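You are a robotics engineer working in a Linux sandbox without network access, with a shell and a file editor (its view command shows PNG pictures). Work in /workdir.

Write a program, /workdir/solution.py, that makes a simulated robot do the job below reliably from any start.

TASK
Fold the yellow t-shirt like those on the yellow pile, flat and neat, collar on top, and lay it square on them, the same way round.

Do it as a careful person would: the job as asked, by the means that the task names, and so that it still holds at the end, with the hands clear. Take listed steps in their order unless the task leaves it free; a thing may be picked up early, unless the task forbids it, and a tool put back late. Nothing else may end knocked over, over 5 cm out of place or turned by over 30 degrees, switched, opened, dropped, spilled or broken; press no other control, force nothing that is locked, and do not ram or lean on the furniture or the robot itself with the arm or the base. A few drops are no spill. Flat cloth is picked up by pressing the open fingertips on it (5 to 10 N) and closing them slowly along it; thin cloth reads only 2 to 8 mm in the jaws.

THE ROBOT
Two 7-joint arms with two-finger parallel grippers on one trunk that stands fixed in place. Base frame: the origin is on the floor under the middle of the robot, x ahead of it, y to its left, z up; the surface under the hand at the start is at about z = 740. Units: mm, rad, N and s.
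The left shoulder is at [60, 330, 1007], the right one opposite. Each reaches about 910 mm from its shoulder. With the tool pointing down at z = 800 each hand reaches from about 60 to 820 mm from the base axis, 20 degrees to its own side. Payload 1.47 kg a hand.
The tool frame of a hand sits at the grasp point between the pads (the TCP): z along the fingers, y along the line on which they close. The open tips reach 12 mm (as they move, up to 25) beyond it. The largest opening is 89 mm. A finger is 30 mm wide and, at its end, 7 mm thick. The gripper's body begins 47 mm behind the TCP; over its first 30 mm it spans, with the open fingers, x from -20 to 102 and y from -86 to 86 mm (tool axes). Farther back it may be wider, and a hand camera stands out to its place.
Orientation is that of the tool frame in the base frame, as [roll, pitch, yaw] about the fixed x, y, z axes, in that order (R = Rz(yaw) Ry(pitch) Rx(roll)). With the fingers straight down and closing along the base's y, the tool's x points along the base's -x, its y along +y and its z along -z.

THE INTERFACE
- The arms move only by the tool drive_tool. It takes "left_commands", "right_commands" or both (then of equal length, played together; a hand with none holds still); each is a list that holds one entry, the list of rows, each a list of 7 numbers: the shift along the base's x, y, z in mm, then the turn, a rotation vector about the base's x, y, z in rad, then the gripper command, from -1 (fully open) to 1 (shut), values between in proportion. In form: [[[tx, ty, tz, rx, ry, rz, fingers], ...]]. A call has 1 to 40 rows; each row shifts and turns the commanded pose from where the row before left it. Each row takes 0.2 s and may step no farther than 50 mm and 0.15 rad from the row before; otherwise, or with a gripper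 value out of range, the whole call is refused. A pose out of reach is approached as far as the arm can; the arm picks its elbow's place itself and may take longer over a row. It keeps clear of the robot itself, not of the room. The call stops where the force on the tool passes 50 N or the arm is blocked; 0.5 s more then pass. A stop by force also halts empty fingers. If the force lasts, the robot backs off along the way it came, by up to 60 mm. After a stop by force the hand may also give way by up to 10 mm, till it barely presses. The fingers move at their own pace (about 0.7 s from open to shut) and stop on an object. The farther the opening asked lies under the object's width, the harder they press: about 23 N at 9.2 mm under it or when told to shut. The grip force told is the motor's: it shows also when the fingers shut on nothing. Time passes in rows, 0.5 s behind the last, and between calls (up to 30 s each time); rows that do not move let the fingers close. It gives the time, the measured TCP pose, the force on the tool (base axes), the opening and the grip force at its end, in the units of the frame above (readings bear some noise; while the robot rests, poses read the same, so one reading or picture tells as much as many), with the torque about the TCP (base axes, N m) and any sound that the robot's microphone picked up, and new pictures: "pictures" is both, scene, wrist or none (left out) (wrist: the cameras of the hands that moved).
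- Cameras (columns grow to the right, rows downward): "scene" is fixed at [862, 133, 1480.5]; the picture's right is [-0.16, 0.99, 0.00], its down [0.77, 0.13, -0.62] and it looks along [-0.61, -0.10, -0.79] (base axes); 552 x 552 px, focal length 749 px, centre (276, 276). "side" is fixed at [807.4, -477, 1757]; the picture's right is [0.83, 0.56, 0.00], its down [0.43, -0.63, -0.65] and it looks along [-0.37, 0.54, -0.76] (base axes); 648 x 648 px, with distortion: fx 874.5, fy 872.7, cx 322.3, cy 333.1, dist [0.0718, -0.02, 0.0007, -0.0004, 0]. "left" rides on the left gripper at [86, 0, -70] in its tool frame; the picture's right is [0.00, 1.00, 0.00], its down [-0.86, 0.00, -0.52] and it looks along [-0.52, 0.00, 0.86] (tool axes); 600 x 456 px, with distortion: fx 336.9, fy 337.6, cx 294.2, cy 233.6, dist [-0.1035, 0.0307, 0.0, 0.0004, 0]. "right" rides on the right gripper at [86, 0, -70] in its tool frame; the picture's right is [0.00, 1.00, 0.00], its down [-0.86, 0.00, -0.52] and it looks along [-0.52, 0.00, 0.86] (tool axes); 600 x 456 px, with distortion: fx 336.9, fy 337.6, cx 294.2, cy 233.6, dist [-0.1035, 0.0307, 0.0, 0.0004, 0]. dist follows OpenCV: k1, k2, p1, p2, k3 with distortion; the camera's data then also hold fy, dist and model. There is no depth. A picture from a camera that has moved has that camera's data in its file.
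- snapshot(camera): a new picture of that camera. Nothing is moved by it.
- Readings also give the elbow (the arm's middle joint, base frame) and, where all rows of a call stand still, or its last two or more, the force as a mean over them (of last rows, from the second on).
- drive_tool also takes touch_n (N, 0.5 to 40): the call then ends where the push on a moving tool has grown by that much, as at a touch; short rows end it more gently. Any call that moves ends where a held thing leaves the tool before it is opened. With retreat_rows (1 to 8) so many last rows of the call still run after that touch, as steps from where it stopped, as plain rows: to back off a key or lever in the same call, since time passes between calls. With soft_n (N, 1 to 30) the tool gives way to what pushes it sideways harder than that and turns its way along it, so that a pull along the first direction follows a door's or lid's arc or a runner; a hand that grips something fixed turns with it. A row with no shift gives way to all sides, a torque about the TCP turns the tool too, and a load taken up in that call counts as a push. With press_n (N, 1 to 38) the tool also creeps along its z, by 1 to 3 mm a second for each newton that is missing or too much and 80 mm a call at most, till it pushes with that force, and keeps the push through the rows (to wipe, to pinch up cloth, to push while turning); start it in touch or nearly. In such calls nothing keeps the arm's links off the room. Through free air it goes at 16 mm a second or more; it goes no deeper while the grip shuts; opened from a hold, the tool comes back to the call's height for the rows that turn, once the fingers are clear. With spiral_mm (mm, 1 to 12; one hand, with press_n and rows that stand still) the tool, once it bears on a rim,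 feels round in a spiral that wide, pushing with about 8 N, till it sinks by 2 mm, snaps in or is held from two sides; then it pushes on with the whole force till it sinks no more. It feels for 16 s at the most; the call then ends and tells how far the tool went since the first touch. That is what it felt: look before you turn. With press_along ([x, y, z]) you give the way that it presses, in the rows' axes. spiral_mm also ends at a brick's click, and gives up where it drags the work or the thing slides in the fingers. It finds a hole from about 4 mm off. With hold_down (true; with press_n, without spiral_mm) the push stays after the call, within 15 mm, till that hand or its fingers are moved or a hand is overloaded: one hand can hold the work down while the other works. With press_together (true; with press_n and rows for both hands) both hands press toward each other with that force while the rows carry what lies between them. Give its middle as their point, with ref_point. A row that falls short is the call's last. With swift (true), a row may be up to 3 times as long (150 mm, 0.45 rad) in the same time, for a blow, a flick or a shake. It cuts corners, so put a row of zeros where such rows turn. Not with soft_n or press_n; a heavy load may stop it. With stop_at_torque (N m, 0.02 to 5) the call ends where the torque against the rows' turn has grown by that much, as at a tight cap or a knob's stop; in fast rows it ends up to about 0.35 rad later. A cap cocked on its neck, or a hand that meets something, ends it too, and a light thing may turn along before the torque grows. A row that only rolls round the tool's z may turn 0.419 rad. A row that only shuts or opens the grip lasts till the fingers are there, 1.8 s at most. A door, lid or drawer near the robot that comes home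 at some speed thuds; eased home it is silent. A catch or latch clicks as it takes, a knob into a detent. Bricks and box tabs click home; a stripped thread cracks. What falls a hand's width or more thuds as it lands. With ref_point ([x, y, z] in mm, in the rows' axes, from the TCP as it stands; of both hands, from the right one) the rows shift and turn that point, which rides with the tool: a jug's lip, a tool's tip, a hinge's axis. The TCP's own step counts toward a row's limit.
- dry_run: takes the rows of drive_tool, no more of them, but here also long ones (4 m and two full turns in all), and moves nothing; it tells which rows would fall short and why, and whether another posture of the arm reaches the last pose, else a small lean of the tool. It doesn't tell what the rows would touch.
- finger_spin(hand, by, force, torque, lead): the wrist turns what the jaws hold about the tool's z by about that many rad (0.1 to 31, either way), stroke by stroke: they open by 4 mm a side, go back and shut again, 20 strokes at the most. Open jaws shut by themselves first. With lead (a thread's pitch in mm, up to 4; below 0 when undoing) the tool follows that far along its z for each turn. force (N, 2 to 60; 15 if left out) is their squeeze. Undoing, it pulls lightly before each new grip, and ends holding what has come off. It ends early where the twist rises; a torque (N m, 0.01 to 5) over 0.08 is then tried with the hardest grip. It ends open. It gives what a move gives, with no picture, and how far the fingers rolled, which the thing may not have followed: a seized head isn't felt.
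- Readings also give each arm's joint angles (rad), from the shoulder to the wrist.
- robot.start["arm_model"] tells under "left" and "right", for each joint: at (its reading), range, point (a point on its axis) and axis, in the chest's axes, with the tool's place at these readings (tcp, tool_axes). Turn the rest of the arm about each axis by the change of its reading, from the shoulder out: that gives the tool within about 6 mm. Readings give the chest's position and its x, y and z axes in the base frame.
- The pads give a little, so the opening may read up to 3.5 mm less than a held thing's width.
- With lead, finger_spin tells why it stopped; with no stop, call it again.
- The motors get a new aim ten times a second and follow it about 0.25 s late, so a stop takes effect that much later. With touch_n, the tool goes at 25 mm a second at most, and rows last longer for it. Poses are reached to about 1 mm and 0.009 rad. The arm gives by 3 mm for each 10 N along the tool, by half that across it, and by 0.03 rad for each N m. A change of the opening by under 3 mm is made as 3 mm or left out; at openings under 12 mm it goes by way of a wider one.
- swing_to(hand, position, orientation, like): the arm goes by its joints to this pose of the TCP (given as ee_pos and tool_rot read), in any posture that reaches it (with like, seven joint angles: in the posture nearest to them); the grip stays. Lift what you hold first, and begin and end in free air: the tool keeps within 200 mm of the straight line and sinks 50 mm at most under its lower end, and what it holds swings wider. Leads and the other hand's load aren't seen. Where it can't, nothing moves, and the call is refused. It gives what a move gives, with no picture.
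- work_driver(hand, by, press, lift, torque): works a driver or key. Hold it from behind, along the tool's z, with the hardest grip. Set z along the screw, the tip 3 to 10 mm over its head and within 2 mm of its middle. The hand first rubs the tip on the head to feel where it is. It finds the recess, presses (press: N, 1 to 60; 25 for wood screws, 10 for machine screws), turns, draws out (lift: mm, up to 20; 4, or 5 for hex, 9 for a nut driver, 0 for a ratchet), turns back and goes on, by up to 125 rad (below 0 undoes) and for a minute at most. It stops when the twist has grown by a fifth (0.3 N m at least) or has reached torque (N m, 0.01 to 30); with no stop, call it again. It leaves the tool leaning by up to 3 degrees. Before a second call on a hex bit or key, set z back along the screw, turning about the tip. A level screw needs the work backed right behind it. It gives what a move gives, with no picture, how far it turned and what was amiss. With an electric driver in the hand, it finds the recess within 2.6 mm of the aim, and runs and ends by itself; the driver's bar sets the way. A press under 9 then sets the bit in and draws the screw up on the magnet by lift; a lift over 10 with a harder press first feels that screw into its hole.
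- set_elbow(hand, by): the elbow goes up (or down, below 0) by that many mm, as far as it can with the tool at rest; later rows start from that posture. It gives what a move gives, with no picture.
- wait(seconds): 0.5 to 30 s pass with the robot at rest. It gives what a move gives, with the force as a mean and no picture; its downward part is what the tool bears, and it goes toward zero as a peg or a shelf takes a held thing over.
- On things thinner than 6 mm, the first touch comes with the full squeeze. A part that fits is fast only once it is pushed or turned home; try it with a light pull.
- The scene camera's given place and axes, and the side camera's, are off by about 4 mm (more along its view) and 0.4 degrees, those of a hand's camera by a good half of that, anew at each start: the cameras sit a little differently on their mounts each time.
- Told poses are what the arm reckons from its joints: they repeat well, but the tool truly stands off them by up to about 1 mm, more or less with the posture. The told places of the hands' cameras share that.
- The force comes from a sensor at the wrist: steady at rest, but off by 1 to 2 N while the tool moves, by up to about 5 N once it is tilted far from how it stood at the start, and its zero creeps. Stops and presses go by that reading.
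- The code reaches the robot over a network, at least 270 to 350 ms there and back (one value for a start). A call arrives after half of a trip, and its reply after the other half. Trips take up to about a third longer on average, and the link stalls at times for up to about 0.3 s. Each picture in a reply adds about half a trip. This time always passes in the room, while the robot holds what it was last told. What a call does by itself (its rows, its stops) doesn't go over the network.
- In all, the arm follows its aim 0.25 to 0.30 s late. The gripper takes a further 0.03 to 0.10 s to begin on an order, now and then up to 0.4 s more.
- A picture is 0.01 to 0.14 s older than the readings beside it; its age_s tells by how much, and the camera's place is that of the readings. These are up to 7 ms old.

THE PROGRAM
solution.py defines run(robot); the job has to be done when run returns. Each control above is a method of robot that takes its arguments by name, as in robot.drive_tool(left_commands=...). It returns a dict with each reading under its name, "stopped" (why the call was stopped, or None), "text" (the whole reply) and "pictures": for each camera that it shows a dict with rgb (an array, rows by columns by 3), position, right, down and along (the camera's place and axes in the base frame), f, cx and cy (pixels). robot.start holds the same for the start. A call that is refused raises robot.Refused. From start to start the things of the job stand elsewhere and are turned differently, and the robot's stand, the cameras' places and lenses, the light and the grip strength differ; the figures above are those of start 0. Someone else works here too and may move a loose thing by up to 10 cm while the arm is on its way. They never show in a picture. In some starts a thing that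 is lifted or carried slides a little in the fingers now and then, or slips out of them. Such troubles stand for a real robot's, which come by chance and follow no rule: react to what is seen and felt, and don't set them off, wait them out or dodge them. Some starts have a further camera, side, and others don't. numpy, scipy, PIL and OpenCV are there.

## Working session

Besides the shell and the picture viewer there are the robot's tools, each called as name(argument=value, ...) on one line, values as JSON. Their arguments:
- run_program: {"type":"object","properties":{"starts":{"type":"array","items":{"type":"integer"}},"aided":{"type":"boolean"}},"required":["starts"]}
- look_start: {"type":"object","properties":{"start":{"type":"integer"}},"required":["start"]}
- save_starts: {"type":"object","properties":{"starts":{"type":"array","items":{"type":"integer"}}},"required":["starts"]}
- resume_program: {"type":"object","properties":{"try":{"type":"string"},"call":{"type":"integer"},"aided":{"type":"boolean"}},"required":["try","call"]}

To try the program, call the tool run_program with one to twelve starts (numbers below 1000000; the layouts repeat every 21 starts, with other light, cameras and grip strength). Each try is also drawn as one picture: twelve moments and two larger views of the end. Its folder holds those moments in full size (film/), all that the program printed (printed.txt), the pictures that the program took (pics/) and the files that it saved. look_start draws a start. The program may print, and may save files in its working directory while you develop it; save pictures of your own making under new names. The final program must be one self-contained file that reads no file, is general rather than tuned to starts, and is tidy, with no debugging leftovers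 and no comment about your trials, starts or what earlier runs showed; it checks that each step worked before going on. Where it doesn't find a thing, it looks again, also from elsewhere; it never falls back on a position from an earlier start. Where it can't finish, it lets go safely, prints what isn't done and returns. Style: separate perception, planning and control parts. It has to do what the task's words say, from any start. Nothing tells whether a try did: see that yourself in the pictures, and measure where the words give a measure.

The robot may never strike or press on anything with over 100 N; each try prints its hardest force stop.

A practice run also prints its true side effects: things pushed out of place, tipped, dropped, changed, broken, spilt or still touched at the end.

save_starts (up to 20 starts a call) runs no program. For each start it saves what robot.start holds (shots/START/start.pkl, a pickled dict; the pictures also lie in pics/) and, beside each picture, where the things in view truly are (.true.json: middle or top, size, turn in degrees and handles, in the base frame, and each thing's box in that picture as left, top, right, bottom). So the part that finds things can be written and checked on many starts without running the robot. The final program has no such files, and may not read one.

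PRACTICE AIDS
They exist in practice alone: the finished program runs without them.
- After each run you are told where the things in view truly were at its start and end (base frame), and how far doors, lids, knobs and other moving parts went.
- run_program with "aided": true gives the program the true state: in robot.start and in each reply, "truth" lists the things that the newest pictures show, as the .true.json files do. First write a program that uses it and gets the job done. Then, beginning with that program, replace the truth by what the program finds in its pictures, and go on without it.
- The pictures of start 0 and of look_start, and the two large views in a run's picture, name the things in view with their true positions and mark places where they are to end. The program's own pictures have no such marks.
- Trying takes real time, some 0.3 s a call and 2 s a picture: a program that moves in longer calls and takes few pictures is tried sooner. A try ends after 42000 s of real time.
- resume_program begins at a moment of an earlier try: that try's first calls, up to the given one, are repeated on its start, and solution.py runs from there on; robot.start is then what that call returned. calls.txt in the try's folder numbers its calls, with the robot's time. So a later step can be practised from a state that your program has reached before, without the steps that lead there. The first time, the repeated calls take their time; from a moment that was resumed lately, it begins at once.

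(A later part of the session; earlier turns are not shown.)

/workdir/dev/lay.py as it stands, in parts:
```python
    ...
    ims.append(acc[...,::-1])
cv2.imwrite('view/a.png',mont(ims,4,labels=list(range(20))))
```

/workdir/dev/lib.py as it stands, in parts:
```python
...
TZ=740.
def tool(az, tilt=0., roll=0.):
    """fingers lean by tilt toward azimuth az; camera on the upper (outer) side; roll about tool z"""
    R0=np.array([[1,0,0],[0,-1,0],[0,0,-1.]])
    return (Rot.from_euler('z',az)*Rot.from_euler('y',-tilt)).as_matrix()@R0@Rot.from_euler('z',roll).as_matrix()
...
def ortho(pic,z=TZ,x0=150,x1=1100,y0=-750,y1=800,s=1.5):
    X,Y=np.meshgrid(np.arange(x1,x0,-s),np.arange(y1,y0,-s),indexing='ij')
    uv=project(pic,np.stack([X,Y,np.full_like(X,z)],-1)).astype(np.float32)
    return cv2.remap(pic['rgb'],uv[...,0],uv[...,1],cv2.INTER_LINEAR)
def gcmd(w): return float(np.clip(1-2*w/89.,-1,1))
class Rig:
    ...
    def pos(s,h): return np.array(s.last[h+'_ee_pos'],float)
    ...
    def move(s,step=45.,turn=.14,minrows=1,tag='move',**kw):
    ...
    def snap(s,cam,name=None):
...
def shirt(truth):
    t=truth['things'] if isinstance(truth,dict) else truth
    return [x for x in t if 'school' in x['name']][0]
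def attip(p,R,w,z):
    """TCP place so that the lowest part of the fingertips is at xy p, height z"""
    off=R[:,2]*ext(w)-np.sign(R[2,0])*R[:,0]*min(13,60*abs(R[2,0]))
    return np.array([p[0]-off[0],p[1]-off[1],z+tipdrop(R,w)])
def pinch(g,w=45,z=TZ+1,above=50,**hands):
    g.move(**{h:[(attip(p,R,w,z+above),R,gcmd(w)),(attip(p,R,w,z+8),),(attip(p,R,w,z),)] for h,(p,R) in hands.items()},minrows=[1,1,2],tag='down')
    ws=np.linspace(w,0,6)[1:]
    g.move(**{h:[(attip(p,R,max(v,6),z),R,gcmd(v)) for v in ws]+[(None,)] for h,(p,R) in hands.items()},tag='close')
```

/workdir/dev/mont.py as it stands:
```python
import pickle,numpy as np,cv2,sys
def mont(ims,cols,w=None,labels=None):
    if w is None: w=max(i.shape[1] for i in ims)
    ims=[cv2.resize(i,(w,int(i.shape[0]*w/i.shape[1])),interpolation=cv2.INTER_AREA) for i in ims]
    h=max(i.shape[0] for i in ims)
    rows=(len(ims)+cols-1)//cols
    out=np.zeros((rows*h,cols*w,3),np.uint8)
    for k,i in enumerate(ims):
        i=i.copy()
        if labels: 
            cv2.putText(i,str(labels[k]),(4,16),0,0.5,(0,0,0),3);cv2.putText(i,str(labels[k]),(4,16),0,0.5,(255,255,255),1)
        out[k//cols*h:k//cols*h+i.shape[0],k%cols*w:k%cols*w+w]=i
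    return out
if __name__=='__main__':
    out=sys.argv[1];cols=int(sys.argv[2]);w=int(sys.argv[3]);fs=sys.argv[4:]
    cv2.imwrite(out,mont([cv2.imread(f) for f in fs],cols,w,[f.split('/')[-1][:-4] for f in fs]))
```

run_program(starts=[0,13,5,7,1,16,17,18], aided=true)

```text
start 0: the program ran to its end; ended at 22 s after 10 calls; force stops 0; side effects: none; picture: runs/005_start0/film.png
truly, at the start (base frame, mm): yellow school t-shirt middle [549.0, 94.0, 766.0], its own corners (two of the hem, then the upper outer ends) [[565.0, 84.0, 741.0], [543.0, 147.0, 741.0], [528.0, 186.0, 745.0], [600.0, 9.0, 741.0]], the middle of its top edge [570.0, 207.0, 741.0], 24% lying open; folded yellow t-shirt middle [739.0, -244.0, 771.0], turned -61.0 degrees; folded yellow t-shirt middle [741.0, -256.0, 750.0], turned -64.0 degrees
truly, at the end (base frame, mm): yellow school t-shirt middle [649.0, -33.0, 760.0], its own corners (two of the hem, then the upper outer ends) [[715.0, -120.0, 774.0], [647.0, -48.0, 741.0], [730.0, 21.0, 747.0], [472.0, -84.0, 754.0]], the middle of its top edge [693.0, 15.0, 776.0], 27% lying open
[swing] t=2.3 real=2 stop=None l:[ 400.7  231.3 1079.5] F[0.0, 0.0, 0.2] w88.7 r:[620.5 -63.2 899.9] F[0.6, 0.3, 1.0] w88.7
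  q [0.56, 0.391, -0.227, 1.852, 0.74, 0.696, -1.368]
[swing] t=4.6 real=3 stop=None l:[528.7 243.8 900.1] F[-0.1, -0.2, 0.0] w88.7 r:[620.2 -62.9 900.2] F[0.7, 0.0, 0.7] w88.7
  q [0.14, 0.014, -0.112, 2.311, 0.714, 0.747, -1.689]
[down] t=6.6 real=21 stop=None l:[529.5 181.7 771.1] F[-0.3, -0.4, 4.7] w44.8 r:[621.1  -2.1 771.1] F[0.6, 0.6, 4.7] w45.5
[close] t=9.7 real=105 stop=None l:[531.1 184.1 772.2] F[1.2, 0.5, 8.2] w8.5 r:[620.4  -2.  772.1] F[0.5, 1.5, 7.0] w4.3
[lift] t=12.9 real=179 stop=stopped in row 11 (left hand): the held thing left the tool; the commanded pose is now the measured one l:[ 709.1  348.5 1117.6] F[0.0, -0.3, -0.1] w0.0 r:[ 714.6  -46.5 1118. ] F[1.5, 1.1, 1.0] w3.6
  truth {'top_z': 1114.0, 'own_corners': [[719.0, -135.0, 818.0], [659.0, -40.0, 745.0], [764.0, 7.0, 748.0], [721.0, -60.0, 1087.0]], 'lies_open': 0.13, 'neck': [774.0, -20.0, 877.0]}
  truth {'top_z': 1114.0, 'own_corners': [[717.0, -131.0, 817.0], [659.0, -40.0, 745.0], [764.0, 7.0, 748.0], [721.0, -61.0, 1087.0]], 'lies_open': 0.13, 'neck': [774.0, -24.0, 877.0]}
[lay] t=19.0 real=264 stop=None l:[458.  403.8 899.7] F[0.0, -0.8, -0.4] w50.0 r:[458.1 -96.5 898.6] F[0.5, 0.0, 0.8] w49.7
[move] t=21.6 real=266 stop=None l:[ 350.8  504.  1050.3] F[0.2, 0.0, 0.0] w88.7 r:[ 540.6   73.8 1201.2] F[1.1, 0.8, 0.9] w88.7
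  truth {'top_z': 806.0, 'own_corners': [[715.0, -120.0, 774.0], [647.0, -48.0, 741.0], [730.0, 21.0, 747.0], [472.0, -84.0, 754.0]], 'lies_open': 0.27, 'neck': [693.0, 15.0, 776.0]}

start 13: the program ran to its end; ended at 26 s after 10 calls; force stops 0; side effects: none; picture: runs/005_start13/film.png
truly, at the start (base frame, mm): yellow school t-shirt middle [393.0, 39.0, 766.0], its own corners (two of the hem, then the upper outer ends) [[410.0, 33.0, 741.0], [375.0, 90.0, 741.0], [353.0, 125.0, 745.0], [460.0, -33.0, 741.0]], the middle of its top edge [390.0, 154.0, 741.0], 24% lying open; folded yellow t-shirt middle [519.0, -392.0, 771.0], turned -64.0 degrees; folded yellow t-shirt middle [521.0, -403.0, 750.0], turned -66.0 degrees
truly, at the end (base frame, mm): yellow school t-shirt middle [393.0, 121.0, 757.0], its own corners (two of the hem, then the upper outer ends) [[561.0, 59.0, 742.0], [561.0, 148.0, 744.0], [477.0, 166.0, 791.0], [322.0, -8.0, 759.0]], the middle of its top edge [312.0, 218.0, 748.0], 35% lying open
[swing] t=2.1 real=2 stop=None l:[ 420.5  192.7 1062.4] F[0.2, 0.0, -0.3] w88.7 r:[ 482.  -100.5  899.8] F[0.1, 0.2, -0.5] w88.7
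  q [0.559, -0.044, -0.143, 2.416, 0.738, 0.524, -1.386]
[swing] t=4.3 real=4 stop=None l:[390.7 199.7 900. ] F[0.3, 0.3, 0.0] w88.7 r:[ 481.8 -100.1  900. ] F[0.2, 0.4, 0.0] w88.7
  q [-0.072, -0.466, 0.271, 2.763, 0.864, 0.744, -1.639]
[down] t=6.5 real=22 stop=None l:[390.7 137.6 771.2] F[-0.5, 0.8, 8.7] w46.1 r:[482.4 -39.4 770.9] F[-0.3, 0.6, 4.7] w45.2
[close] t=14.3 real=225 stop=None l:[390.6 138.5 772.2] F[-2.6, 0.2, 13.9] w6.8 r:[481.2 -39.2 771.8] F[-0.8, 1.3, 7.1] w4.3
[lift] t=17.3 real=283 stop=None l:[ 562.1  195.8 1125.7] F[-0.2, 0.6, -0.8] w5.9 r:[ 563.2    2.6 1126.1] F[0.5, 0.6, -0.8] w4.0
  truth {'top_z': 1146.0, 'own_corners': [[559.0, 63.0, 820.0], [572.0, 149.0, 806.0], [604.0, 180.0, 926.0], [576.0, 5.0, 1096.0]], 'lies_open': 0.12, 'neck': [562.0, 198.0, 1088.0]}
  truth {'top_z': 1146.0, 'own_corners': [[563.0, 64.0, 820.0], [578.0, 148.0, 806.0], [607.0, 178.0, 926.0], [575.0, 5.0, 1096.0]], 'lies_open': 0.12, 'neck': [562.0, 198.0, 1088.0]}
[lay] t=23.2 real=347 stop=None l:[302.9 244.1 898.9] F[0.0, 0.5, -0.4] w50.0 r:[302.1 -45.8 899.8] F[0.5, -0.1, -0.2] w50.0
[move] t=25.9 real=349 stop=None l:[ 349.7  450.2 1051.1] F[-0.1, 0.3, -0.5] w88.7 r:[ 540.7   19.1 1200.3] F[0.4, 0.3, 0.2] w88.7
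  truth {'top_z': 804.0, 'own_corners': [[561.0, 59.0, 742.0], [561.0, 148.0, 744.0], [477.0, 166.0, 791.0], [322.0, -8.0, 759.0]], 'lies_open': 0.35, 'neck': [312.0, 218.0, 748.0]}

start 5: the program ran to its end; ended at 46 s after 15 calls; force stops 0; side effects: none; picture: runs/005_start5/film.png
truly, at the start (base frame, mm): yellow school t-shirt middle [529.0, 17.0, 766.0], its own corners (two of the hem, then the upper outer ends) [[547.0, 13.0, 741.0], [505.0, 65.0, 741.0], [478.0, 97.0, 745.0], [605.0, -46.0, 741.0]], the middle of its top edge [511.0, 131.0, 741.0], 24% lying open; folded yellow t-shirt middle [649.0, -370.0, 771.0], turned -73.0 degrees; folded yellow t-shirt middle [651.0, -374.0, 750.0], turned -75.0 degrees
truly, at the end (base frame, mm): yellow school t-shirt middle [543.0, 111.0, 747.0], its own corners (two of the hem, then the upper outer ends) [[646.0, 266.0, 741.0], [730.0, -28.0, 742.0], [445.0, -116.0, 748.0], [457.0, 278.0, 768.0]], the middle of its top edge [526.0, 95.0, 742.0], 66% lying open
[swing] t=2.4 real=2 stop=None l:[ 420.2  194.1 1034.5] F[0.1, 0.1, -0.1] w88.8 r:[ 400.  -330.4 1049.7] F[0.0, 0.1, -0.4] w88.8
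  q [0.578, -0.623, -1.271, 2.601, 0.995, 1.365, -2.246]
[swing] t=5.4 real=4 stop=None l:[628.1 -49.8 900.1] F[0.3, 0.3, -0.2] w88.8 r:[ 399.6 -329.9 1049.8] F[-0.3, 0.0, -0.6] w88.8
  q [0.78, 0.648, -0.326, 1.429, 0.489, 0.902, -0.929]
[down] t=7.2 real=17 stop=None l:[629.8 -54.7 771.1] F[0.2, 0.5, 4.3] w45.1 r:[ 399.7 -330.  1050.1] F[-0.2, -0.1, -0.4] w88.8
[close] t=10.1 real=73 stop=None l:[630.3 -55.7 772.2] F[-1.1, 0.0, 7.6] w4.3 r:[ 399.6 -330.  1050.1] F[-0.2, 0.0, -0.4] w88.8
[lift] t=13.8 real=139 stop=None l:[ 556.6   79.2 1323.9] F[-0.1, -0.5, -0.3] w4.3 r:[ 399.8 -329.9 1050.1] F[-0.1, -0.1, -0.4] w88.8
  truth {'top_z': 1325.0, 'own_corners': [[626.0, 130.0, 1023.0], [560.0, 30.0, 853.0], [519.0, 39.0, 857.0], [578.0, 74.0, 1294.0]], 'lies_open': 0.11, 'neck': [547.0, 124.0, 1073.0]}
[air] t=34.0 real=338 stop=None l:[ 556.7   78.9 1324. ] F[0.0, 0.3, 0.0] w4.3 r:[513.8  45.3 864.4] F[-0.1, -0.1, -0.4] w2.4
  truth {'top_z': 1325.0, 'own_corners': [[643.0, 89.0, 1019.0], [546.0, 37.0, 851.0], [520.0, 74.0, 859.0], [579.0, 74.0, 1294.0]], 'lies_open': 0.11, 'neck': [563.0, 127.0, 1074.0]}
[lift] t=37.3 real=367 stop=None l:[ 699.1  276.7 1129.7] F[-0.1, 0.2, 0.4] w4.3 r:[ 699.9 -123.3 1131. ] F[0.0, -0.2, -0.2] w2.4
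  truth {'top_z': 1139.0, 'own_corners': [[705.0, 251.0, 809.0], [717.0, -47.0, 792.0], [715.0, -102.0, 1114.0], [715.0, 270.0, 1097.0]], 'lies_open': 0.18, 'neck': [702.0, 80.0, 998.0]}
  truth {'top_z': 1139.0, 'own_corners': [[700.0, 252.0, 810.0], [721.0, -47.0, 792.0], [715.0, -102.0, 1114.0], [715.0, 270.0, 1097.0]], 'lies_open': 0.18, 'neck': [697.0, 80.0, 997.0]}
[lay] t=43.1 real=409 stop=None l:[438.3 327.2 899. ] F[-0.2, 0.0, -0.1] w49.9 r:[ 438.9 -173.4  899.7] F[0.2, -0.4, 0.2] w50.4
[move] t=45.7 real=413 stop=None l:[ 350.7  427.1 1050.5] F[0.1, 0.2, -0.1] w88.3 r:[ 539.7   -2.3 1199.6] F[0.0, 0.0, 0.0] w88.8
  truth {'top_z': 777.0, 'own_corners': [[646.0, 266.0, 741.0], [730.0, -28.0, 742.0], [445.0, -116.0, 748.0], [457.0, 278.0, 768.0]], 'lies_open': 0.66, 'neck': [526.0, 95.0, 742.0]}

start 7: the program ran to its end; ended at 25 s after 9 calls; force stops 0; side effects: none; picture: runs/005_start7/film.png
truly, at the start (base frame, mm): yellow school t-shirt middle [425.0, 92.0, 766.0], its own corners (two of the hem, then the upper outer ends) [[441.0, 81.0, 741.0], [422.0, 145.0, 741.0], [409.0, 185.0, 745.0], [471.0, 4.0, 741.0]], the middle of its top edge [453.0, 203.0, 741.0], 24% lying open; folded yellow t-shirt middle [571.0, -250.0, 771.0], turned -73.0 degrees; folded yellow t-shirt middle [573.0, -254.0, 750.0], turned -75.0 degrees
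truly, at the end (base frame, mm): yellow school t-shirt middle [432.0, 337.0, 756.0], its own corners (two of the hem, then the upper outer ends) [[481.0, 306.0, 741.0], [440.0, 117.0, 752.0], [399.0, 174.0, 741.0], [436.0, 568.0, 755.0]], the middle of its top edge [422.0, 369.0, 741.0], 37% lying open
[swing] t=2.2 real=2 stop=None l:[ 355.4  164.1 1091. ] F[0.0, 0.2, -0.1] w88.8 r:[ 400.4 -330.3 1050. ] F[5.2, -2.2, -2.7] w88.8
  q [0.332, -0.339, -1.075, 2.574, 1.138, 1.613, -2.361]
[swing] t=5.0 real=4 stop=None l:[490.9  -8.9 899.4] F[-0.1, 0.3, 0.3] w88.8 r:[ 400.4 -330.2 1050.1] F[5.3, -2.1, -2.5] w88.8
  q [0.976, 0.197, -0.363, 2.094, 0.391, 0.644, -0.864]
[down] t=6.9 real=15 stop=None l:[493.5 -13.3 770.7] F[-0.2, 0.8, 3.7] w45.2 r:[ 400.3 -330.2 1050.1] F[5.2, -2.1, -2.4] w88.8
[close] t=10.3 real=68 stop=None l:[492.4 -14.5 771.4] F[-1.5, 0.5, 6.9] w4.0 r:[ 400.3 -330.1 1050.1] F[5.2, -1.8, -2.5] w88.8
[lift] t=14.0 real=137 stop=None l:[ 454.2  152.9 1325.6] F[-0.7, 1.2, 0.8] w4.0 r:[ 400.4 -330.1 1050. ] F[5.1, -2.0, -2.6] w88.8
  truth {'top_z': 1326.0, 'own_corners': [[520.0, 207.0, 1021.0], [437.0, 96.0, 851.0], [423.0, 144.0, 857.0], [468.0, 153.0, 1293.0]], 'lies_open': 0.12, 'neck': [444.0, 211.0, 1078.0]}
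[lay] t=20.8 real=226 stop=None l:[454.4 552.9 900.8] F[-0.4, 0.7, 0.3] w50.0 r:[ 400.4 -330.2 1050. ] F[5.3, -2.1, -2.6] w88.8
[move] t=24.8 real=234 stop=None l:[ 349.   652.1 1051.8] F[-0.2, 0.9, 0.5] w88.8 r:[ 538.2  213.6 1197.9] F[2.4, -2.1, -0.2] w88.8
  truth {'top_z': 786.0, 'own_corners': [[481.0, 306.0, 741.0], [440.0, 117.0, 752.0], [399.0, 174.0, 741.0], [436.0, 568.0, 755.0]], 'lies_open': 0.37, 'neck': [422.0, 369.0, 741.0]}

start 1: the program ran to its end; ended at 28 s after 10 calls; force stops 0; side effects: none; picture: runs/005_start1/film.png
truly, at the start (base frame, mm): yellow school t-shirt middle [412.0, -12.0, 766.0], its own corners (two of the hem, then the upper outer ends) [[429.0, -20.0, 741.0], [400.0, 40.0, 741.0], [382.0, 78.0, 745.0], [471.0, -91.0, 741.0]], the middle of its top edge [422.0, 103.0, 741.0], 24% lying open; folded yellow t-shirt middle [474.0, -332.0, 771.0], turned -69.0 degrees; folded yellow t-shirt middle [476.0, -339.0, 750.0], turned -71.0 degrees
truly, at the end (base frame, mm): yellow school t-shirt middle [436.0, 55.0, 749.0], its own corners (two of the hem, then the upper outer ends) [[453.0, 133.0, 742.0], [394.0, 237.0, 742.0], [625.0, 168.0, 741.0], [353.0, -153.0, 760.0]], the middle of its top edge [551.0, -70.0, 742.0], 66% lying open
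[swing] t=2.0 real=2 stop=None l:[ 379.   100.8 1089.9] F[-0.1, -0.3, -0.2] w88.9 r:[ 492.  -161.5  899.1] F[0.2, 0.1, -0.4] w88.9
  q [0.546, -0.073, -0.291, 2.431, 0.726, 0.6, -1.52]
[swing] t=4.3 real=3 stop=None l:[317.2  88.8 899.9] F[0.0, -0.1, 0.3] w88.9 r:[ 491.8 -160.9  899.8] F[-0.1, 1.0, -0.1] w88.9
  q [0.155, -0.634, 0.562, 2.857, 1.066, 0.644, -1.326]
[down] t=6.6 real=15 stop=None l:[319.   26.8 769.6] F[0.2, -0.5, 2.4] w45.4 r:[ 492.9 -100.4  770.7] F[-0.2, 0.7, 3.5] w45.7
[close] t=14.9 real=196 stop=None l:[317.7  28.6 770.6] F[1.4, 0.7, 6.2] w4.0 r:[492.3 -99.7 771.8] F[-1.8, 1.3, 7.1] w8.3
[lift] t=18.3 real=257 stop=None l:[ 582.2  218.  1129.3] F[-0.4, -0.6, 0.4] w4.0 r:[ 581.  -124.  1127.1] F[0.2, 1.1, -0.4] w3.6
  truth {'top_z': 1145.0, 'own_corners': [[596.0, 152.0, 976.0], [613.0, 225.0, 1039.0], [616.0, 175.0, 795.0], [596.0, -132.0, 1088.0]], 'lies_open': 0.16, 'neck': [612.0, -58.0, 904.0]}
  truth {'top_z': 1144.0, 'own_corners': [[595.0, 152.0, 975.0], [614.0, 225.0, 1039.0], [627.0, 173.0, 794.0], [595.0, -132.0, 1088.0]], 'lies_open': 0.17, 'neck': [615.0, -60.0, 903.0]}
[lay] t=24.4 real=316 stop=None l:[320.9 268.3 898.8] F[0.1, 0.0, 0.5] w50.0 r:[ 321.4 -171.7  898.9] F[-0.4, 0.7, -0.3] w49.7
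[move] t=27.2 real=318 stop=None l:[ 349.8  398.1 1050.2] F[-0.2, 0.2, 0.0] w88.6 r:[ 541.   -32.  1200.5] F[-0.4, 0.2, -0.2] w88.9
  truth {'top_z': 777.0, 'own_corners': [[453.0, 133.0, 742.0], [394.0, 237.0, 742.0], [625.0, 168.0, 741.0], [353.0, -153.0, 760.0]], 'lies_open': 0.66, 'neck': [551.0, -70.0, 742.0]}

start 16: the program ran to its end; ended at 26 s after 9 calls; force stops 0; side effects: none; picture: runs/005_start16/film.png
truly, at the start (base frame, mm): yellow school t-shirt middle [391.0, 120.0, 766.0], its own corners (two of the hem, then the upper outer ends) [[408.0, 110.0, 741.0], [384.0, 173.0, 741.0], [369.0, 212.0, 745.0], [444.0, 36.0, 741.0]], the middle of its top edge [410.0, 233.0, 741.0], 24% lying open; folded yellow t-shirt middle [521.0, -201.0, 771.0], turned -95.0 degrees; folded yellow t-shirt middle [519.0, -214.0, 750.0], turned -97.0 degrees
truly, at the end (base frame, mm): yellow school t-shirt middle [385.0, 373.0, 753.0], its own corners (two of the hem, then the upper outer ends) [[475.0, 313.0, 743.0], [335.0, 163.0, 750.0], [330.0, 197.0, 741.0], [425.0, 611.0, 741.0]], the middle of its top edge [406.0, 409.0, 742.0], 35% lying open
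[swing] t=2.2 real=2 stop=None l:[ 389.3  249.6 1104.7] F[-0.3, 0.0, 0.2] w88.7 r:[ 399.5 -330.4 1050.1] F[-0.2, -0.8, -0.4] w88.7
  q [0.578, -0.627, -1.269, 2.601, 0.99, 1.363, -2.244]
[swing] t=5.3 real=4 stop=None l:[464.6  24.9 899.2] F[-0.3, 0.1, -0.2] w88.7 r:[ 400.1 -330.4 1049.9] F[0.1, -0.8, -0.5] w88.7
  q [0.78, 0.063, -0.18, 2.257, 0.328, 0.599, -0.85]
[down] t=7.2 real=15 stop=None l:[467.4  19.2 770. ] F[-0.6, 0.2, 2.7] w45.6 r:[ 400.1 -330.4 1050. ] F[-0.1, -0.6, -0.3] w88.7
[close] t=10.4 real=70 stop=None l:[467.2  19.6 770.9] F[-1.2, 0.4, 4.5] w3.2 r:[ 400.  -330.3 1050. ] F[-0.3, -0.7, -0.4] w88.7
[lift] t=14.1 real=140 stop=None l:[ 420.1  181.  1328.4] F[-1.6, 0.7, -1.2] w3.2 r:[ 400.2 -330.2 1050. ] F[-0.2, -0.4, -0.7] w88.7
  truth {'top_z': 1327.0, 'own_corners': [[496.0, 202.0, 1023.0], [418.0, 144.0, 858.0], [383.0, 151.0, 863.0], [460.0, 188.0, 1296.0]], 'lies_open': 0.12, 'neck': [389.0, 234.0, 1083.0]}
[lay] t=21.1 real=234 stop=None l:[420.3 580.2 899.1] F[-0.2, 0.3, -0.4] w50.0 r:[ 400.1 -330.4 1050. ] F[0.0, -0.7, -0.3] w88.7
[move] t=25.2 real=237 stop=None l:[ 350.2  680.4 1051.1] F[-0.7, 0.3, -0.2] w88.7 r:[ 534.3  229.7 1193.5] F[0.1, -0.4, -0.6] w88.7
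  truth {'top_z': 783.0, 'own_corners': [[475.0, 313.0, 743.0], [335.0, 163.0, 750.0], [330.0, 197.0, 741.0], [425.0, 611.0, 741.0]], 'lies_open': 0.35, 'neck': [406.0, 409.0, 742.0]}

start 17: the program ran to its end; ended at 26 s after 10 calls; force stops 0; side effects: none; picture: runs/005_start17/film.png
truly, at the start (base frame, mm): yellow school t-shirt middle [389.0, -152.0, 766.0], its own corners (two of the hem, then the upper outer ends) [[406.0, -160.0, 741.0], [374.0, -101.0, 741.0], [354.0, -64.0, 745.0], [452.0, -228.0, 741.0]], the middle of its top edge [393.0, -38.0, 741.0], 24% lying open; folded yellow t-shirt middle [585.0, -488.0, 771.0], turned -118.0 degrees; folded yellow t-shirt middle [578.0, -490.0, 750.0], turned -121.0 degrees
truly, at the end (base frame, mm): yellow school t-shirt middle [477.0, -265.0, 759.0], its own corners (two of the hem, then the upper outer ends) [[566.0, -310.0, 786.0], [499.0, -285.0, 741.0], [608.0, -303.0, 748.0], [312.0, -301.0, 758.0]], the middle of its top edge [514.0, -217.0, 769.0], 29% lying open
[swing] t=4.6 real=4 stop=None l:[ 527.9   10.3 1040.7] F[-0.1, -0.1, 0.1] w88.8 r:[ 473.7 -295.7  899.6] F[-0.9, 0.5, 0.5] w88.8
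  q [1.372, -1.138, -1.407, 2.463, -0.869, 0.913, -0.654]
[swing] t=7.4 real=6 stop=None l:[354.9  -6.9 899.8] F[-0.2, -0.2, 0.2] w88.8 r:[ 473.9 -296.2  899.9] F[-0.8, 0.4, 0.1] w88.8
  q [0.459, -0.201, 0.407, 2.608, 0.796, 0.328, -1.031]
[down] t=9.5 real=25 stop=None l:[355.8 -67.7 771. ] F[-0.7, 0.5, 3.5] w45.6 r:[ 473.2 -236.3  770.6] F[-0.8, 0.3, 5.9] w45.6
[close] t=12.5 real=106 stop=None l:[356.  -66.5 772.3] F[0.3, -0.4, 6.5] w7.2 r:[ 473.  -235.2  771.6] F[-1.8, 1.8, 9.0] w4.4
[lift] t=15.8 real=184 stop=stopped in row 11 (left hand): the held thing left the tool; the commanded pose is now the measured one l:[ 557.9   99.4 1126.7] F[-0.1, 0.3, 0.0] w0.0 r:[ 559.2 -284.6 1127.2] F[-1.3, 0.5, 0.2] w4.0
  truth {'top_z': 1119.0, 'own_corners': [[570.0, -303.0, 808.0], [502.0, -286.0, 749.0], [604.0, -313.0, 751.0], [568.0, -284.0, 1097.0]], 'lies_open': 0.13, 'neck': [637.0, -242.0, 886.0]}
  truth {'top_z': 1120.0, 'own_corners': [[629.0, -328.0, 816.0], [501.0, -286.0, 748.0], [602.0, -307.0, 750.0], [569.0, -284.0, 1096.0]], 'lies_open': 0.13, 'neck': [638.0, -245.0, 887.0]}
[lay] t=22.3 real=279 stop=None l:[298.7 148.6 899.4] F[0.1, -0.1, -0.3] w50.0 r:[ 298.7 -331.9  899.9] F[-0.6, 0.2, 0.4] w50.0
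[move] t=25.2 real=281 stop=None l:[ 350.1  257.4 1051. ] F[0.0, 0.1, 0.0] w88.8 r:[ 540.9 -172.3 1199.6] F[0.0, -0.1, -0.1] w88.4
  truth {'top_z': 811.0, 'own_corners': [[566.0, -310.0, 786.0], [499.0, -285.0, 741.0], [608.0, -303.0, 748.0], [312.0, -301.0, 758.0]], 'lies_open': 0.29, 'neck': [514.0, -217.0, 769.0]}

start 18: the program ran to its end; ended at 32 s after 10 calls; force stops 0; side effects: none; picture: runs/005_start18/film.png
truly, at the start (base frame, mm): yellow school t-shirt middle [619.0, -165.0, 766.0], its own corners (two of the hem, then the upper outer ends) [[635.0, -176.0, 741.0], [614.0, -112.0, 741.0], [600.0, -72.0, 745.0], [668.0, -251.0, 741.0]], the middle of its top edge [642.0, -53.0, 741.0], 24% lying open; folded yellow t-shirt middle [660.0, -584.0, 771.0], turned -120.0 degrees; folded yellow t-shirt middle [653.0, -586.0, 750.0], turned -122.0 degrees
truly, at the end (base frame, mm): yellow school t-shirt middle [640.0, -109.0, 747.0], its own corners (two of the hem, then the upper outer ends) [[651.0, -44.0, 742.0], [588.0, 54.0, 741.0], [841.0, -2.0, 741.0], [540.0, -307.0, 751.0]], the middle of its top edge [760.0, -243.0, 742.0], 71% lying open
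[swing] t=5.4 real=4 stop=None l:[ 458.8   59.3 1006.7] F[0.2, 0.0, -0.2] w88.7 r:[ 687.4 -323.1  900.4] F[0.0, 0.0, 0.1] w88.7
  q [-0.857, 0.73, 0.934, 1.646, -0.11, 0.866, -1.248]
[swing] t=8.1 real=7 stop=None l:[529.9 -54.2 899.8] F[0.1, -0.5, -0.5] w88.7 r:[ 687.5 -322.8  900.1] F[-0.3, 0.1, -0.1] w88.7
  q [0.984, 0.325, -0.365, 1.988, 0.768, 0.531, -1.147]
[down] t=10.3 real=19 stop=None l:[ 529.9 -115.1  769.7] F[0.2, -0.4, 1.9] w45.2 r:[ 688.1 -261.8  771.1] F[-0.4, -0.1, 4.5] w45.2
[close] t=18.3 real=209 stop=None l:[ 530.8 -113.2  771. ] F[0.9, -0.2, 3.1] w8.5 r:[ 687.5 -262.3  772.4] F[-2.1, 0.5, 7.8] w8.2
[lift] t=21.7 real=275 stop=None l:[ 788.6   84.3 1128.5] F[0.2, -1.7, -0.1] w4.1 r:[ 788.  -295.5 1125.4] F[-0.1, 1.4, -0.7] w4.1
  truth {'top_z': 1143.0, 'own_corners': [[813.0, -18.0, 986.0], [787.0, 37.0, 1050.0], [827.0, 10.0, 799.0], [802.0, -285.0, 1091.0]], 'lies_open': 0.15, 'neck': [816.0, -221.0, 915.0]}
  truth {'top_z': 1143.0, 'own_corners': [[813.0, -19.0, 986.0], [788.0, 37.0, 1049.0], [843.0, 10.0, 801.0], [803.0, -286.0, 1091.0]], 'lies_open': 0.18, 'neck': [835.0, -222.0, 915.0]}
[lay] t=27.8 real=329 stop=None l:[528.5 136.2 900.3] F[0.2, -0.3, 0.2] w50.0 r:[ 528.9 -345.2  899.2] F[0.2, 0.4, -0.4] w50.0
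[move] t=31.1 real=331 stop=None l:[ 351.1  243.6 1049.7] F[0.3, -0.4, -0.2] w88.4 r:[ 540.5 -185.7 1200.8] F[0.2, 0.1, -0.3] w88.7
  truth {'top_z': 777.0, 'own_corners': [[651.0, -44.0, 742.0], [588.0, 54.0, 741.0], [841.0, -2.0, 741.0], [540.0, -307.0, 751.0]], 'lies_open': 0.71, 'neck': [760.0, -243.0, 742.0]}
```

```bash
cd /workdir; ls -la --time-style=full-iso runs/005_start*/p01* | awk '{print $7,$9}'; cat > dev/ov.py <<'E'
import sys;sys.path.insert(0,'dev')
from lib import *
from mont import mont
ims=[];lab=[]
for f in sys.argv[2:]:
    p,t,l=pickle.load(open(f,'rb'))
    s=shirt(t);c=s['centre']
    o=ortho(p,TZ+4,c[0]-300,c[0]+300,c[1]-300,c[1]+300,1.)[...,::-1].copy()
    for k,q in enumerate(s['own_corners']+[s['neck']]):
        u=(int(c[1]+300-q[1]),int(c[0]+300-q[0]));cv2.circle(o,u,3,(0,0,255),-1);cv2.putText(o,'0123n'[k],u,0,.6,(0,0,0),2)
    ims.append(o);lab.append(f[5:-4])
cv2.imwrite('view/a.png',mont(ims,int(sys.argv[1]),labels=lab))
E
python3 dev/ov.py 3 $(for s in 13 5 7 1 16 18; do ls runs/005_start$s/p*_right.pkl | tail -1; done)
```

```text
09:50:20.187287722 runs/005_start0/p01_side.pkl
09:51:38.868185390 runs/005_start1/p01_side.pkl
09:52:08.243292280 runs/005_start13/p01_side.pkl
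09:49:44.863723738 runs/005_start16/p01_right.pkl
09:50:44.996205388 runs/005_start17/p01_side.pkl
09:51:58.750123021 runs/005_start18/p01_side.pkl
09:49:58.041342193 runs/005_start5/p01_right.pkl
09:49:40.175391965 runs/005_start7/p01_right.pkl
```

View /workdir/view/a.png

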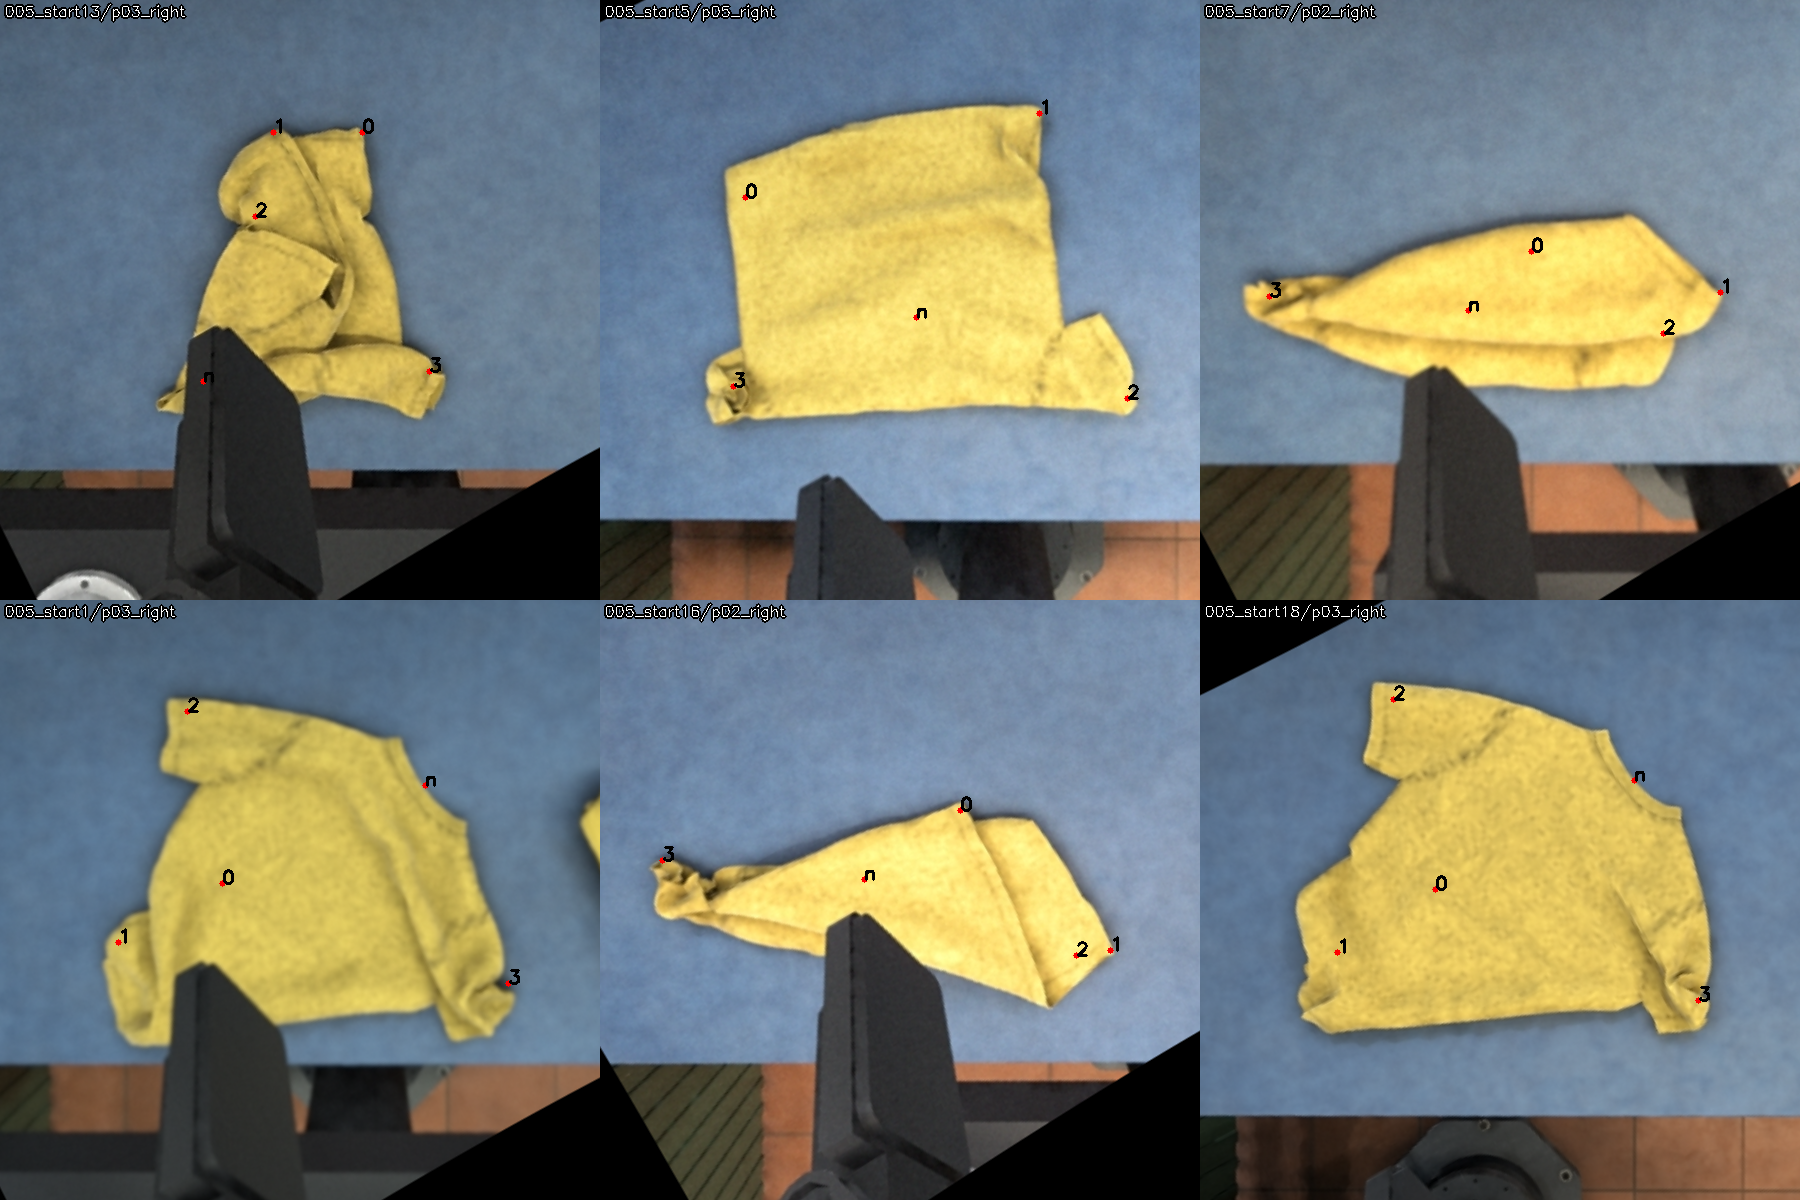

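```bash
cd /workdir; python3 - <<'E'
s=open('dev/lib.py').read()
s=s.replace("TZ=740.","TZ=740.\ndef print(*a,**k):\n    with open('log.txt','a') as f: f.write(' '.join(map(str,a))+'\\n')")
s=s.replace("ws=np.linspace(w,0,6)[1:]","ws=[w*.75,w*.5,w*.28,0]").replace("for v in ws]+[(None,)]","for v in ws]")
open('dev/lib.py','w').write(s)
E
sed -i 's/^from lib import \*/from lib import *\nfrom builtins import print/' dev/ov.py dev/lay.py
cat > dev/e4.py <<'E'
def run(robot):
    g=Rig(robot)
    c=g.pos('right')
    if abs(c[1]+2)<5:
        pl,pr=np.array([673-18,283-18.]),np.array([737-22,-29+15.]);D=285;y0=130;x0=370;L=400
    else:
        pl,pr=np.array([619-12,50+7.]),np.array([421+7,-142+12.]);D=262;y0=100;x0=320;L=370
    d=pl-pr;a=np.arctan2(d[1],d[0])
    RL,RR=tool(a-np.pi,.45),tool(a,.45)
    pinch(g,w=36,left=(pl,RL),right=(pr,RR),z=TZ+0,above=90)
    m=(pl+pr)/2
    RL2,RR2=tool(-np.pi/2+.3,.8),tool(np.pi/2-.3,.8)
    RL3,RR3=tool(-np.pi/2,.5),tool(np.pi/2,.5)
    g.move(left=[([*(pl-[30,0]),900],),([x0+20,y0+D/2,TZ+L+60],RL2)],right=[([*(pr-[30,0]),900],),([x0+20,y0-D/2,TZ+L+60],RR2)],tag='lift')
    g.snap('side');g.snap('scene');g.snap('left')
    g.move(left=[([x0+30,y0+D/2,TZ+L-30],),([x0+L,y0+D/2,775],RL3),(None,None,gcmd(40)),([x0+L+20,y0+D/2+20,880],)],right=[([x0+30,y0-D/2,TZ+L-30],),([x0+L,y0-D/2,775],RR3),(None,None,gcmd(40)),([x0+L+20,y0-D/2-20,880],)],tag='lay')
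    g.move(right=([350,y0-450,1050],tool(.6,.5),-1.),left=([x0+L/2-100,y0+20,1200],tool(-.3,.54),-1.))
    g.snap('left')
E
cat dev/lib.py dev/e4.py > solution.py
```

```text
(no output)
```

resume_program(try="005_start5", call=15, aided=true)

```text
start 5: the program ran to its end; ended at 71 s after 9 calls; force stops 0; side effects: none; picture: runs/006_start5/film.png
truly, at the start (base frame, mm): yellow school t-shirt middle [529.0, 17.0, 766.0], its own corners (two of the hem, then the upper outer ends) [[547.0, 13.0, 741.0], [505.0, 65.0, 741.0], [478.0, 97.0, 745.0], [605.0, -46.0, 741.0]], the middle of its top edge [511.0, 131.0, 741.0], 24% lying open; folded yellow t-shirt middle [649.0, -370.0, 771.0], turned -73.0 degrees; folded yellow t-shirt middle [651.0, -374.0, 750.0], turned -75.0 degrees
truly, at the end (base frame, mm): yellow school t-shirt middle [600.0, 158.0, 746.0], its own corners (two of the hem, then the upper outer ends) [[765.0, 261.0, 742.0], [774.0, -30.0, 742.0], [468.0, -41.0, 742.0], [492.0, 323.0, 742.0]], the middle of its top edge [413.0, 205.0, 742.0], 81% lying open; folded yellow t-shirt middle [649.0, -370.0, 771.0], turned -73.0 degrees; folded yellow t-shirt middle [651.0, -374.0, 750.0], turned -75.0 degrees
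```

resume_program(try="005_start1", call=10, aided=true)

```text
start 1: the program ran to its end; ended at 55 s after 9 calls; force stops 0; side effects: none; picture: runs/007_start1/film.png
truly, at the start (base frame, mm): yellow school t-shirt middle [412.0, -12.0, 766.0], its own corners (two of the hem, then the upper outer ends) [[429.0, -20.0, 741.0], [400.0, 40.0, 741.0], [382.0, 78.0, 745.0], [471.0, -91.0, 741.0]], the middle of its top edge [422.0, 103.0, 741.0], 24% lying open; folded yellow t-shirt middle [474.0, -332.0, 771.0], turned -69.0 degrees; folded yellow t-shirt middle [476.0, -339.0, 750.0], turned -71.0 degrees
truly, at the end (base frame, mm): yellow school t-shirt middle [532.0, 106.0, 747.0], its own corners (two of the hem, then the upper outer ends) [[331.0, -10.0, 746.0], [343.0, 231.0, 745.0], [603.0, 303.0, 741.0], [601.0, -72.0, 741.0]], the middle of its top edge [723.0, 104.0, 742.0], 84% lying open; folded yellow t-shirt middle [474.0, -332.0, 771.0], turned -69.0 degrees; folded yellow t-shirt middle [476.0, -339.0, 750.0], turned -71.0 degrees
```

```bash
cd /workdir; ls -la --time-style=full-iso runs/00[67]_start*/p01* | awk '{print $7,$9}'; cut -c1-170 runs/006_start5/log.txt runs/007_start1/log.txt | grep -v truth; python3 dev/ov.py 2 runs/00[67]*/p04_left.pkl; python3 dev/mont.py view/b.png 4 450 runs/00[67]*/pics/0[1-9]*_s*.png
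```

```text
10:06:30.885937801 runs/006_start5/p01_side.pkl
10:13:33.397767874 runs/007_start1/p01_side.pkl
[down] t=49.9 real=9 stop=None l:[656.1 264.3 770.5] F[-1.7, 0.3, 6.1] w36.0 r:[715.3 -12.2 769.6] F[0.4, 0.3, 3.0] w35.5
[close] t=56.9 real=94 stop=None l:[655.6 263.8 771.1] F[-2.2, 0.3, 10.4] w8.8 r:[714.8 -12.7 769.7] F[-0.3, 0.5, 5.3] w4.0
[lift] t=60.5 real=135 stop=None l:[ 388.2  273.8 1194.7] F[-0.2, 0.6, 0.0] w7.9 r:[ 388.7  -13.6 1196.3] F[0.0, 0.1, -0.4] w4.0
[lay] t=66.0 real=197 stop=None l:[770.  271.6 773.8] F[-0.2, 0.0, 0.0] w7.9 r:[749.3 -12.6 793.6] F[0.0, 0.1, -0.2] w4.0
[move] t=70.3 real=212 stop=None l:[ 469.6  149.9 1200.6] F[0.1, 0.5, -0.1] w88.8 r:[ 350.8 -319.3 1050.7] F[-0.2, -0.1, -0.1] w88.8
[down] t=32.1 real=8 stop=None l:[607.1  55.2 770.2] F[-0.7, -0.4, 6.7] w36.4 r:[ 429.1 -128.5  769.8] F[-0.8, -0.2, 7.2] w36.0
[close] t=39.1 real=72 stop=None l:[606.9  56.4 770.5] F[-2.2, 1.6, 9.9] w4.0 r:[ 428.8 -128.   770. ] F[-2.1, 1.7, 10.8] w2.5
[lift] t=43.3 real=107 stop=None l:[ 339.4  231.  1164.3] F[-0.2, -0.3, -0.3] w4.0 r:[ 339.4  -33.6 1165.5] F[-0.2, 1.3, -0.5] w2.5
[lay] t=50.3 real=150 stop=None l:[709.5 251.3 879.8] F[-0.2, -0.4, 0.1] w40.0 r:[710.2 -50.9 880.1] F[-0.4, 0.8, -0.3] w39.6
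[move] t=54.4 real=153 stop=None l:[ 405.5  121.  1199.7] F[-0.1, 0.1, 0.4] w88.9 r:[ 350.2 -349.6 1050.3] F[-0.2, 0.3, -0.2] w88.6
```

View /workdir/view/a.png

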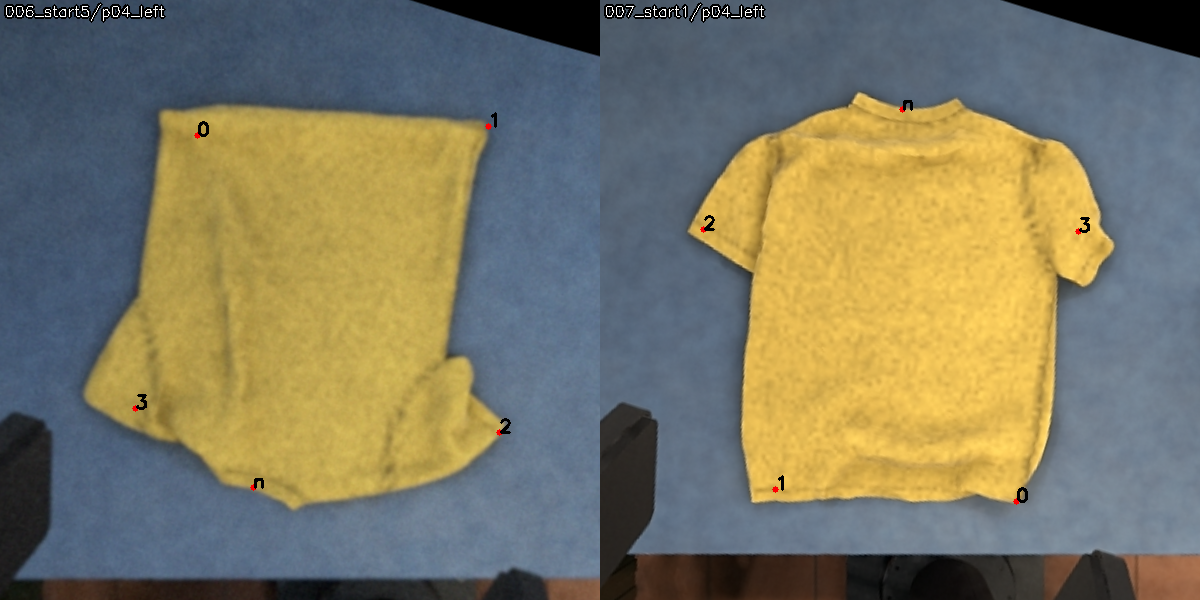

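```bash
cd /workdir; cat runs/007_start1/calls.txt | tail -12; cat >> dev/lib.py <<'E'
SH={'left':np.array([60,330.]),'right':np.array([60,-330.])}
def lookpose(h,c,H=560,az=None):
    d=np.array(c[:2])-SH[h];r=np.linalg.norm(d);a=np.arctan2(d[1],d[0]);rc=np.clip(r,430,640)
    cam=np.array([*(SH[h]+d/r*rc),TZ+H]);R=tool(a,.38+np.arctan2(r-rc,H))
    return cam-R@[86,0,-70],R
def look(g,h,c,name=None,H=520):
    p,R=lookpose(h,c,H);g.move(**{h:(p,R,-1.)},tag='look');return g.snap(h,name)
def arc(p,q,hgt,z1,n):
    t=np.linspace(0,1,n+1)[1:];s=(1-np.cos(np.pi*t))/2*.6+t*.4
    return [(p+(q-p)*a,TZ+hgt*np.sin(np.pi*b)**.8+z1*b) for a,b in zip(s,np.minimum(t,.9999))]
def fold(g,h,p,q,R,R2=None,w=34,hgt=None,z1=12,z=TZ,wo=30):
    p=np.array(p,float);q=np.array(q,float);d=np.linalg.norm(q-p);R2=R if R2 is None else R2
    g.move(**{h:[(attip(p,R,w,z+60),R,gcmd(w)),(attip(p,R,w,z+8),),(attip(p,R,w,z),)]},minrows=[1,1,2],tag='down')
    g.move(**{h:[(attip(p,R,20,z),R,1.)]},tag='close')
    n=max(5,int(d/20));A=arc(p,q,hgt or d*.36,z1,n);rv=Rot.from_matrix(R2@R.T).as_rotvec()
    Rs=[Rot.from_rotvec(rv*(i+1)/n).as_matrix()@R for i in range(n)]
    g.move(**{h:[(attip(a,Q,4,b),Q) for (a,b),Q in zip(A,Rs)]},tag='arc')
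    u=(q-p)/d
    g.move(**{h:[(attip(q+u*3,R2,4,TZ+z1+3),R2,gcmd(wo)),(attip(q+u*8,R2,4,TZ+z1+8),),(attip(q+u*20,R2,4,TZ+z1+40),),(attip(q+u*20,R2,4,TZ+z1+90),)]},minrows=[1,2,1,1],tag='open')
E
cat > dev/e5.py <<'E'
def run(robot):
    g=Rig(robot);c=[532,110]
    R=tool(0,.15)
    fold(g,'left',[655,278],[655,128],R)
    look(g,'left',c)
    fold(g,'left',[352,250],[352,156],R)
    look(g,'left',c)
    fold(g,'left',[520,-42],[520,76],R)
    look(g,'left',c)
E
cat dev/lib.py dev/e5.py > solution.py
```

```text
8 24.4 s drive_tool
9 27.2 s drive_tool
10 27.6 s snapshot
11 32.1 s drive_tool
12 39.1 s drive_tool
13 43.3 s drive_tool
14 43.6 s snapshot
15 44.1 s snapshot
16 44.7 s snapshot
17 50.3 s drive_tool
18 54.4 s drive_tool
19 54.7 s snapshot
```

resume_program(try="007_start1", call=19, aided=true)

```text
start 1: the program ran to its end; ended at 93 s after 18 calls; force stops 0; side effects: none; picture: runs/008_start1/film.png
truly, at the start (base frame, mm): yellow school t-shirt middle [412.0, -12.0, 766.0], its own corners (two of the hem, then the upper outer ends) [[429.0, -20.0, 741.0], [400.0, 40.0, 741.0], [382.0, 78.0, 745.0], [471.0, -91.0, 741.0]], the middle of its top edge [422.0, 103.0, 741.0], 24% lying open; folded yellow t-shirt middle [474.0, -332.0, 771.0], turned -69.0 degrees; folded yellow t-shirt middle [476.0, -339.0, 750.0], turned -71.0 degrees
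truly, at the end (base frame, mm): yellow school t-shirt middle [530.0, 105.0, 751.0], its own corners (two of the hem, then the upper outer ends) [[353.0, -24.0, 742.0], [369.0, 151.0, 749.0], [646.0, 161.0, 768.0], [535.0, 22.0, 745.0]], the middle of its top edge [724.0, 96.0, 746.0], 54% lying open; folded yellow t-shirt middle [474.0, -332.0, 771.0], turned -69.0 degrees; folded yellow t-shirt middle [476.0, -339.0, 750.0], turned -71.0 degrees
```

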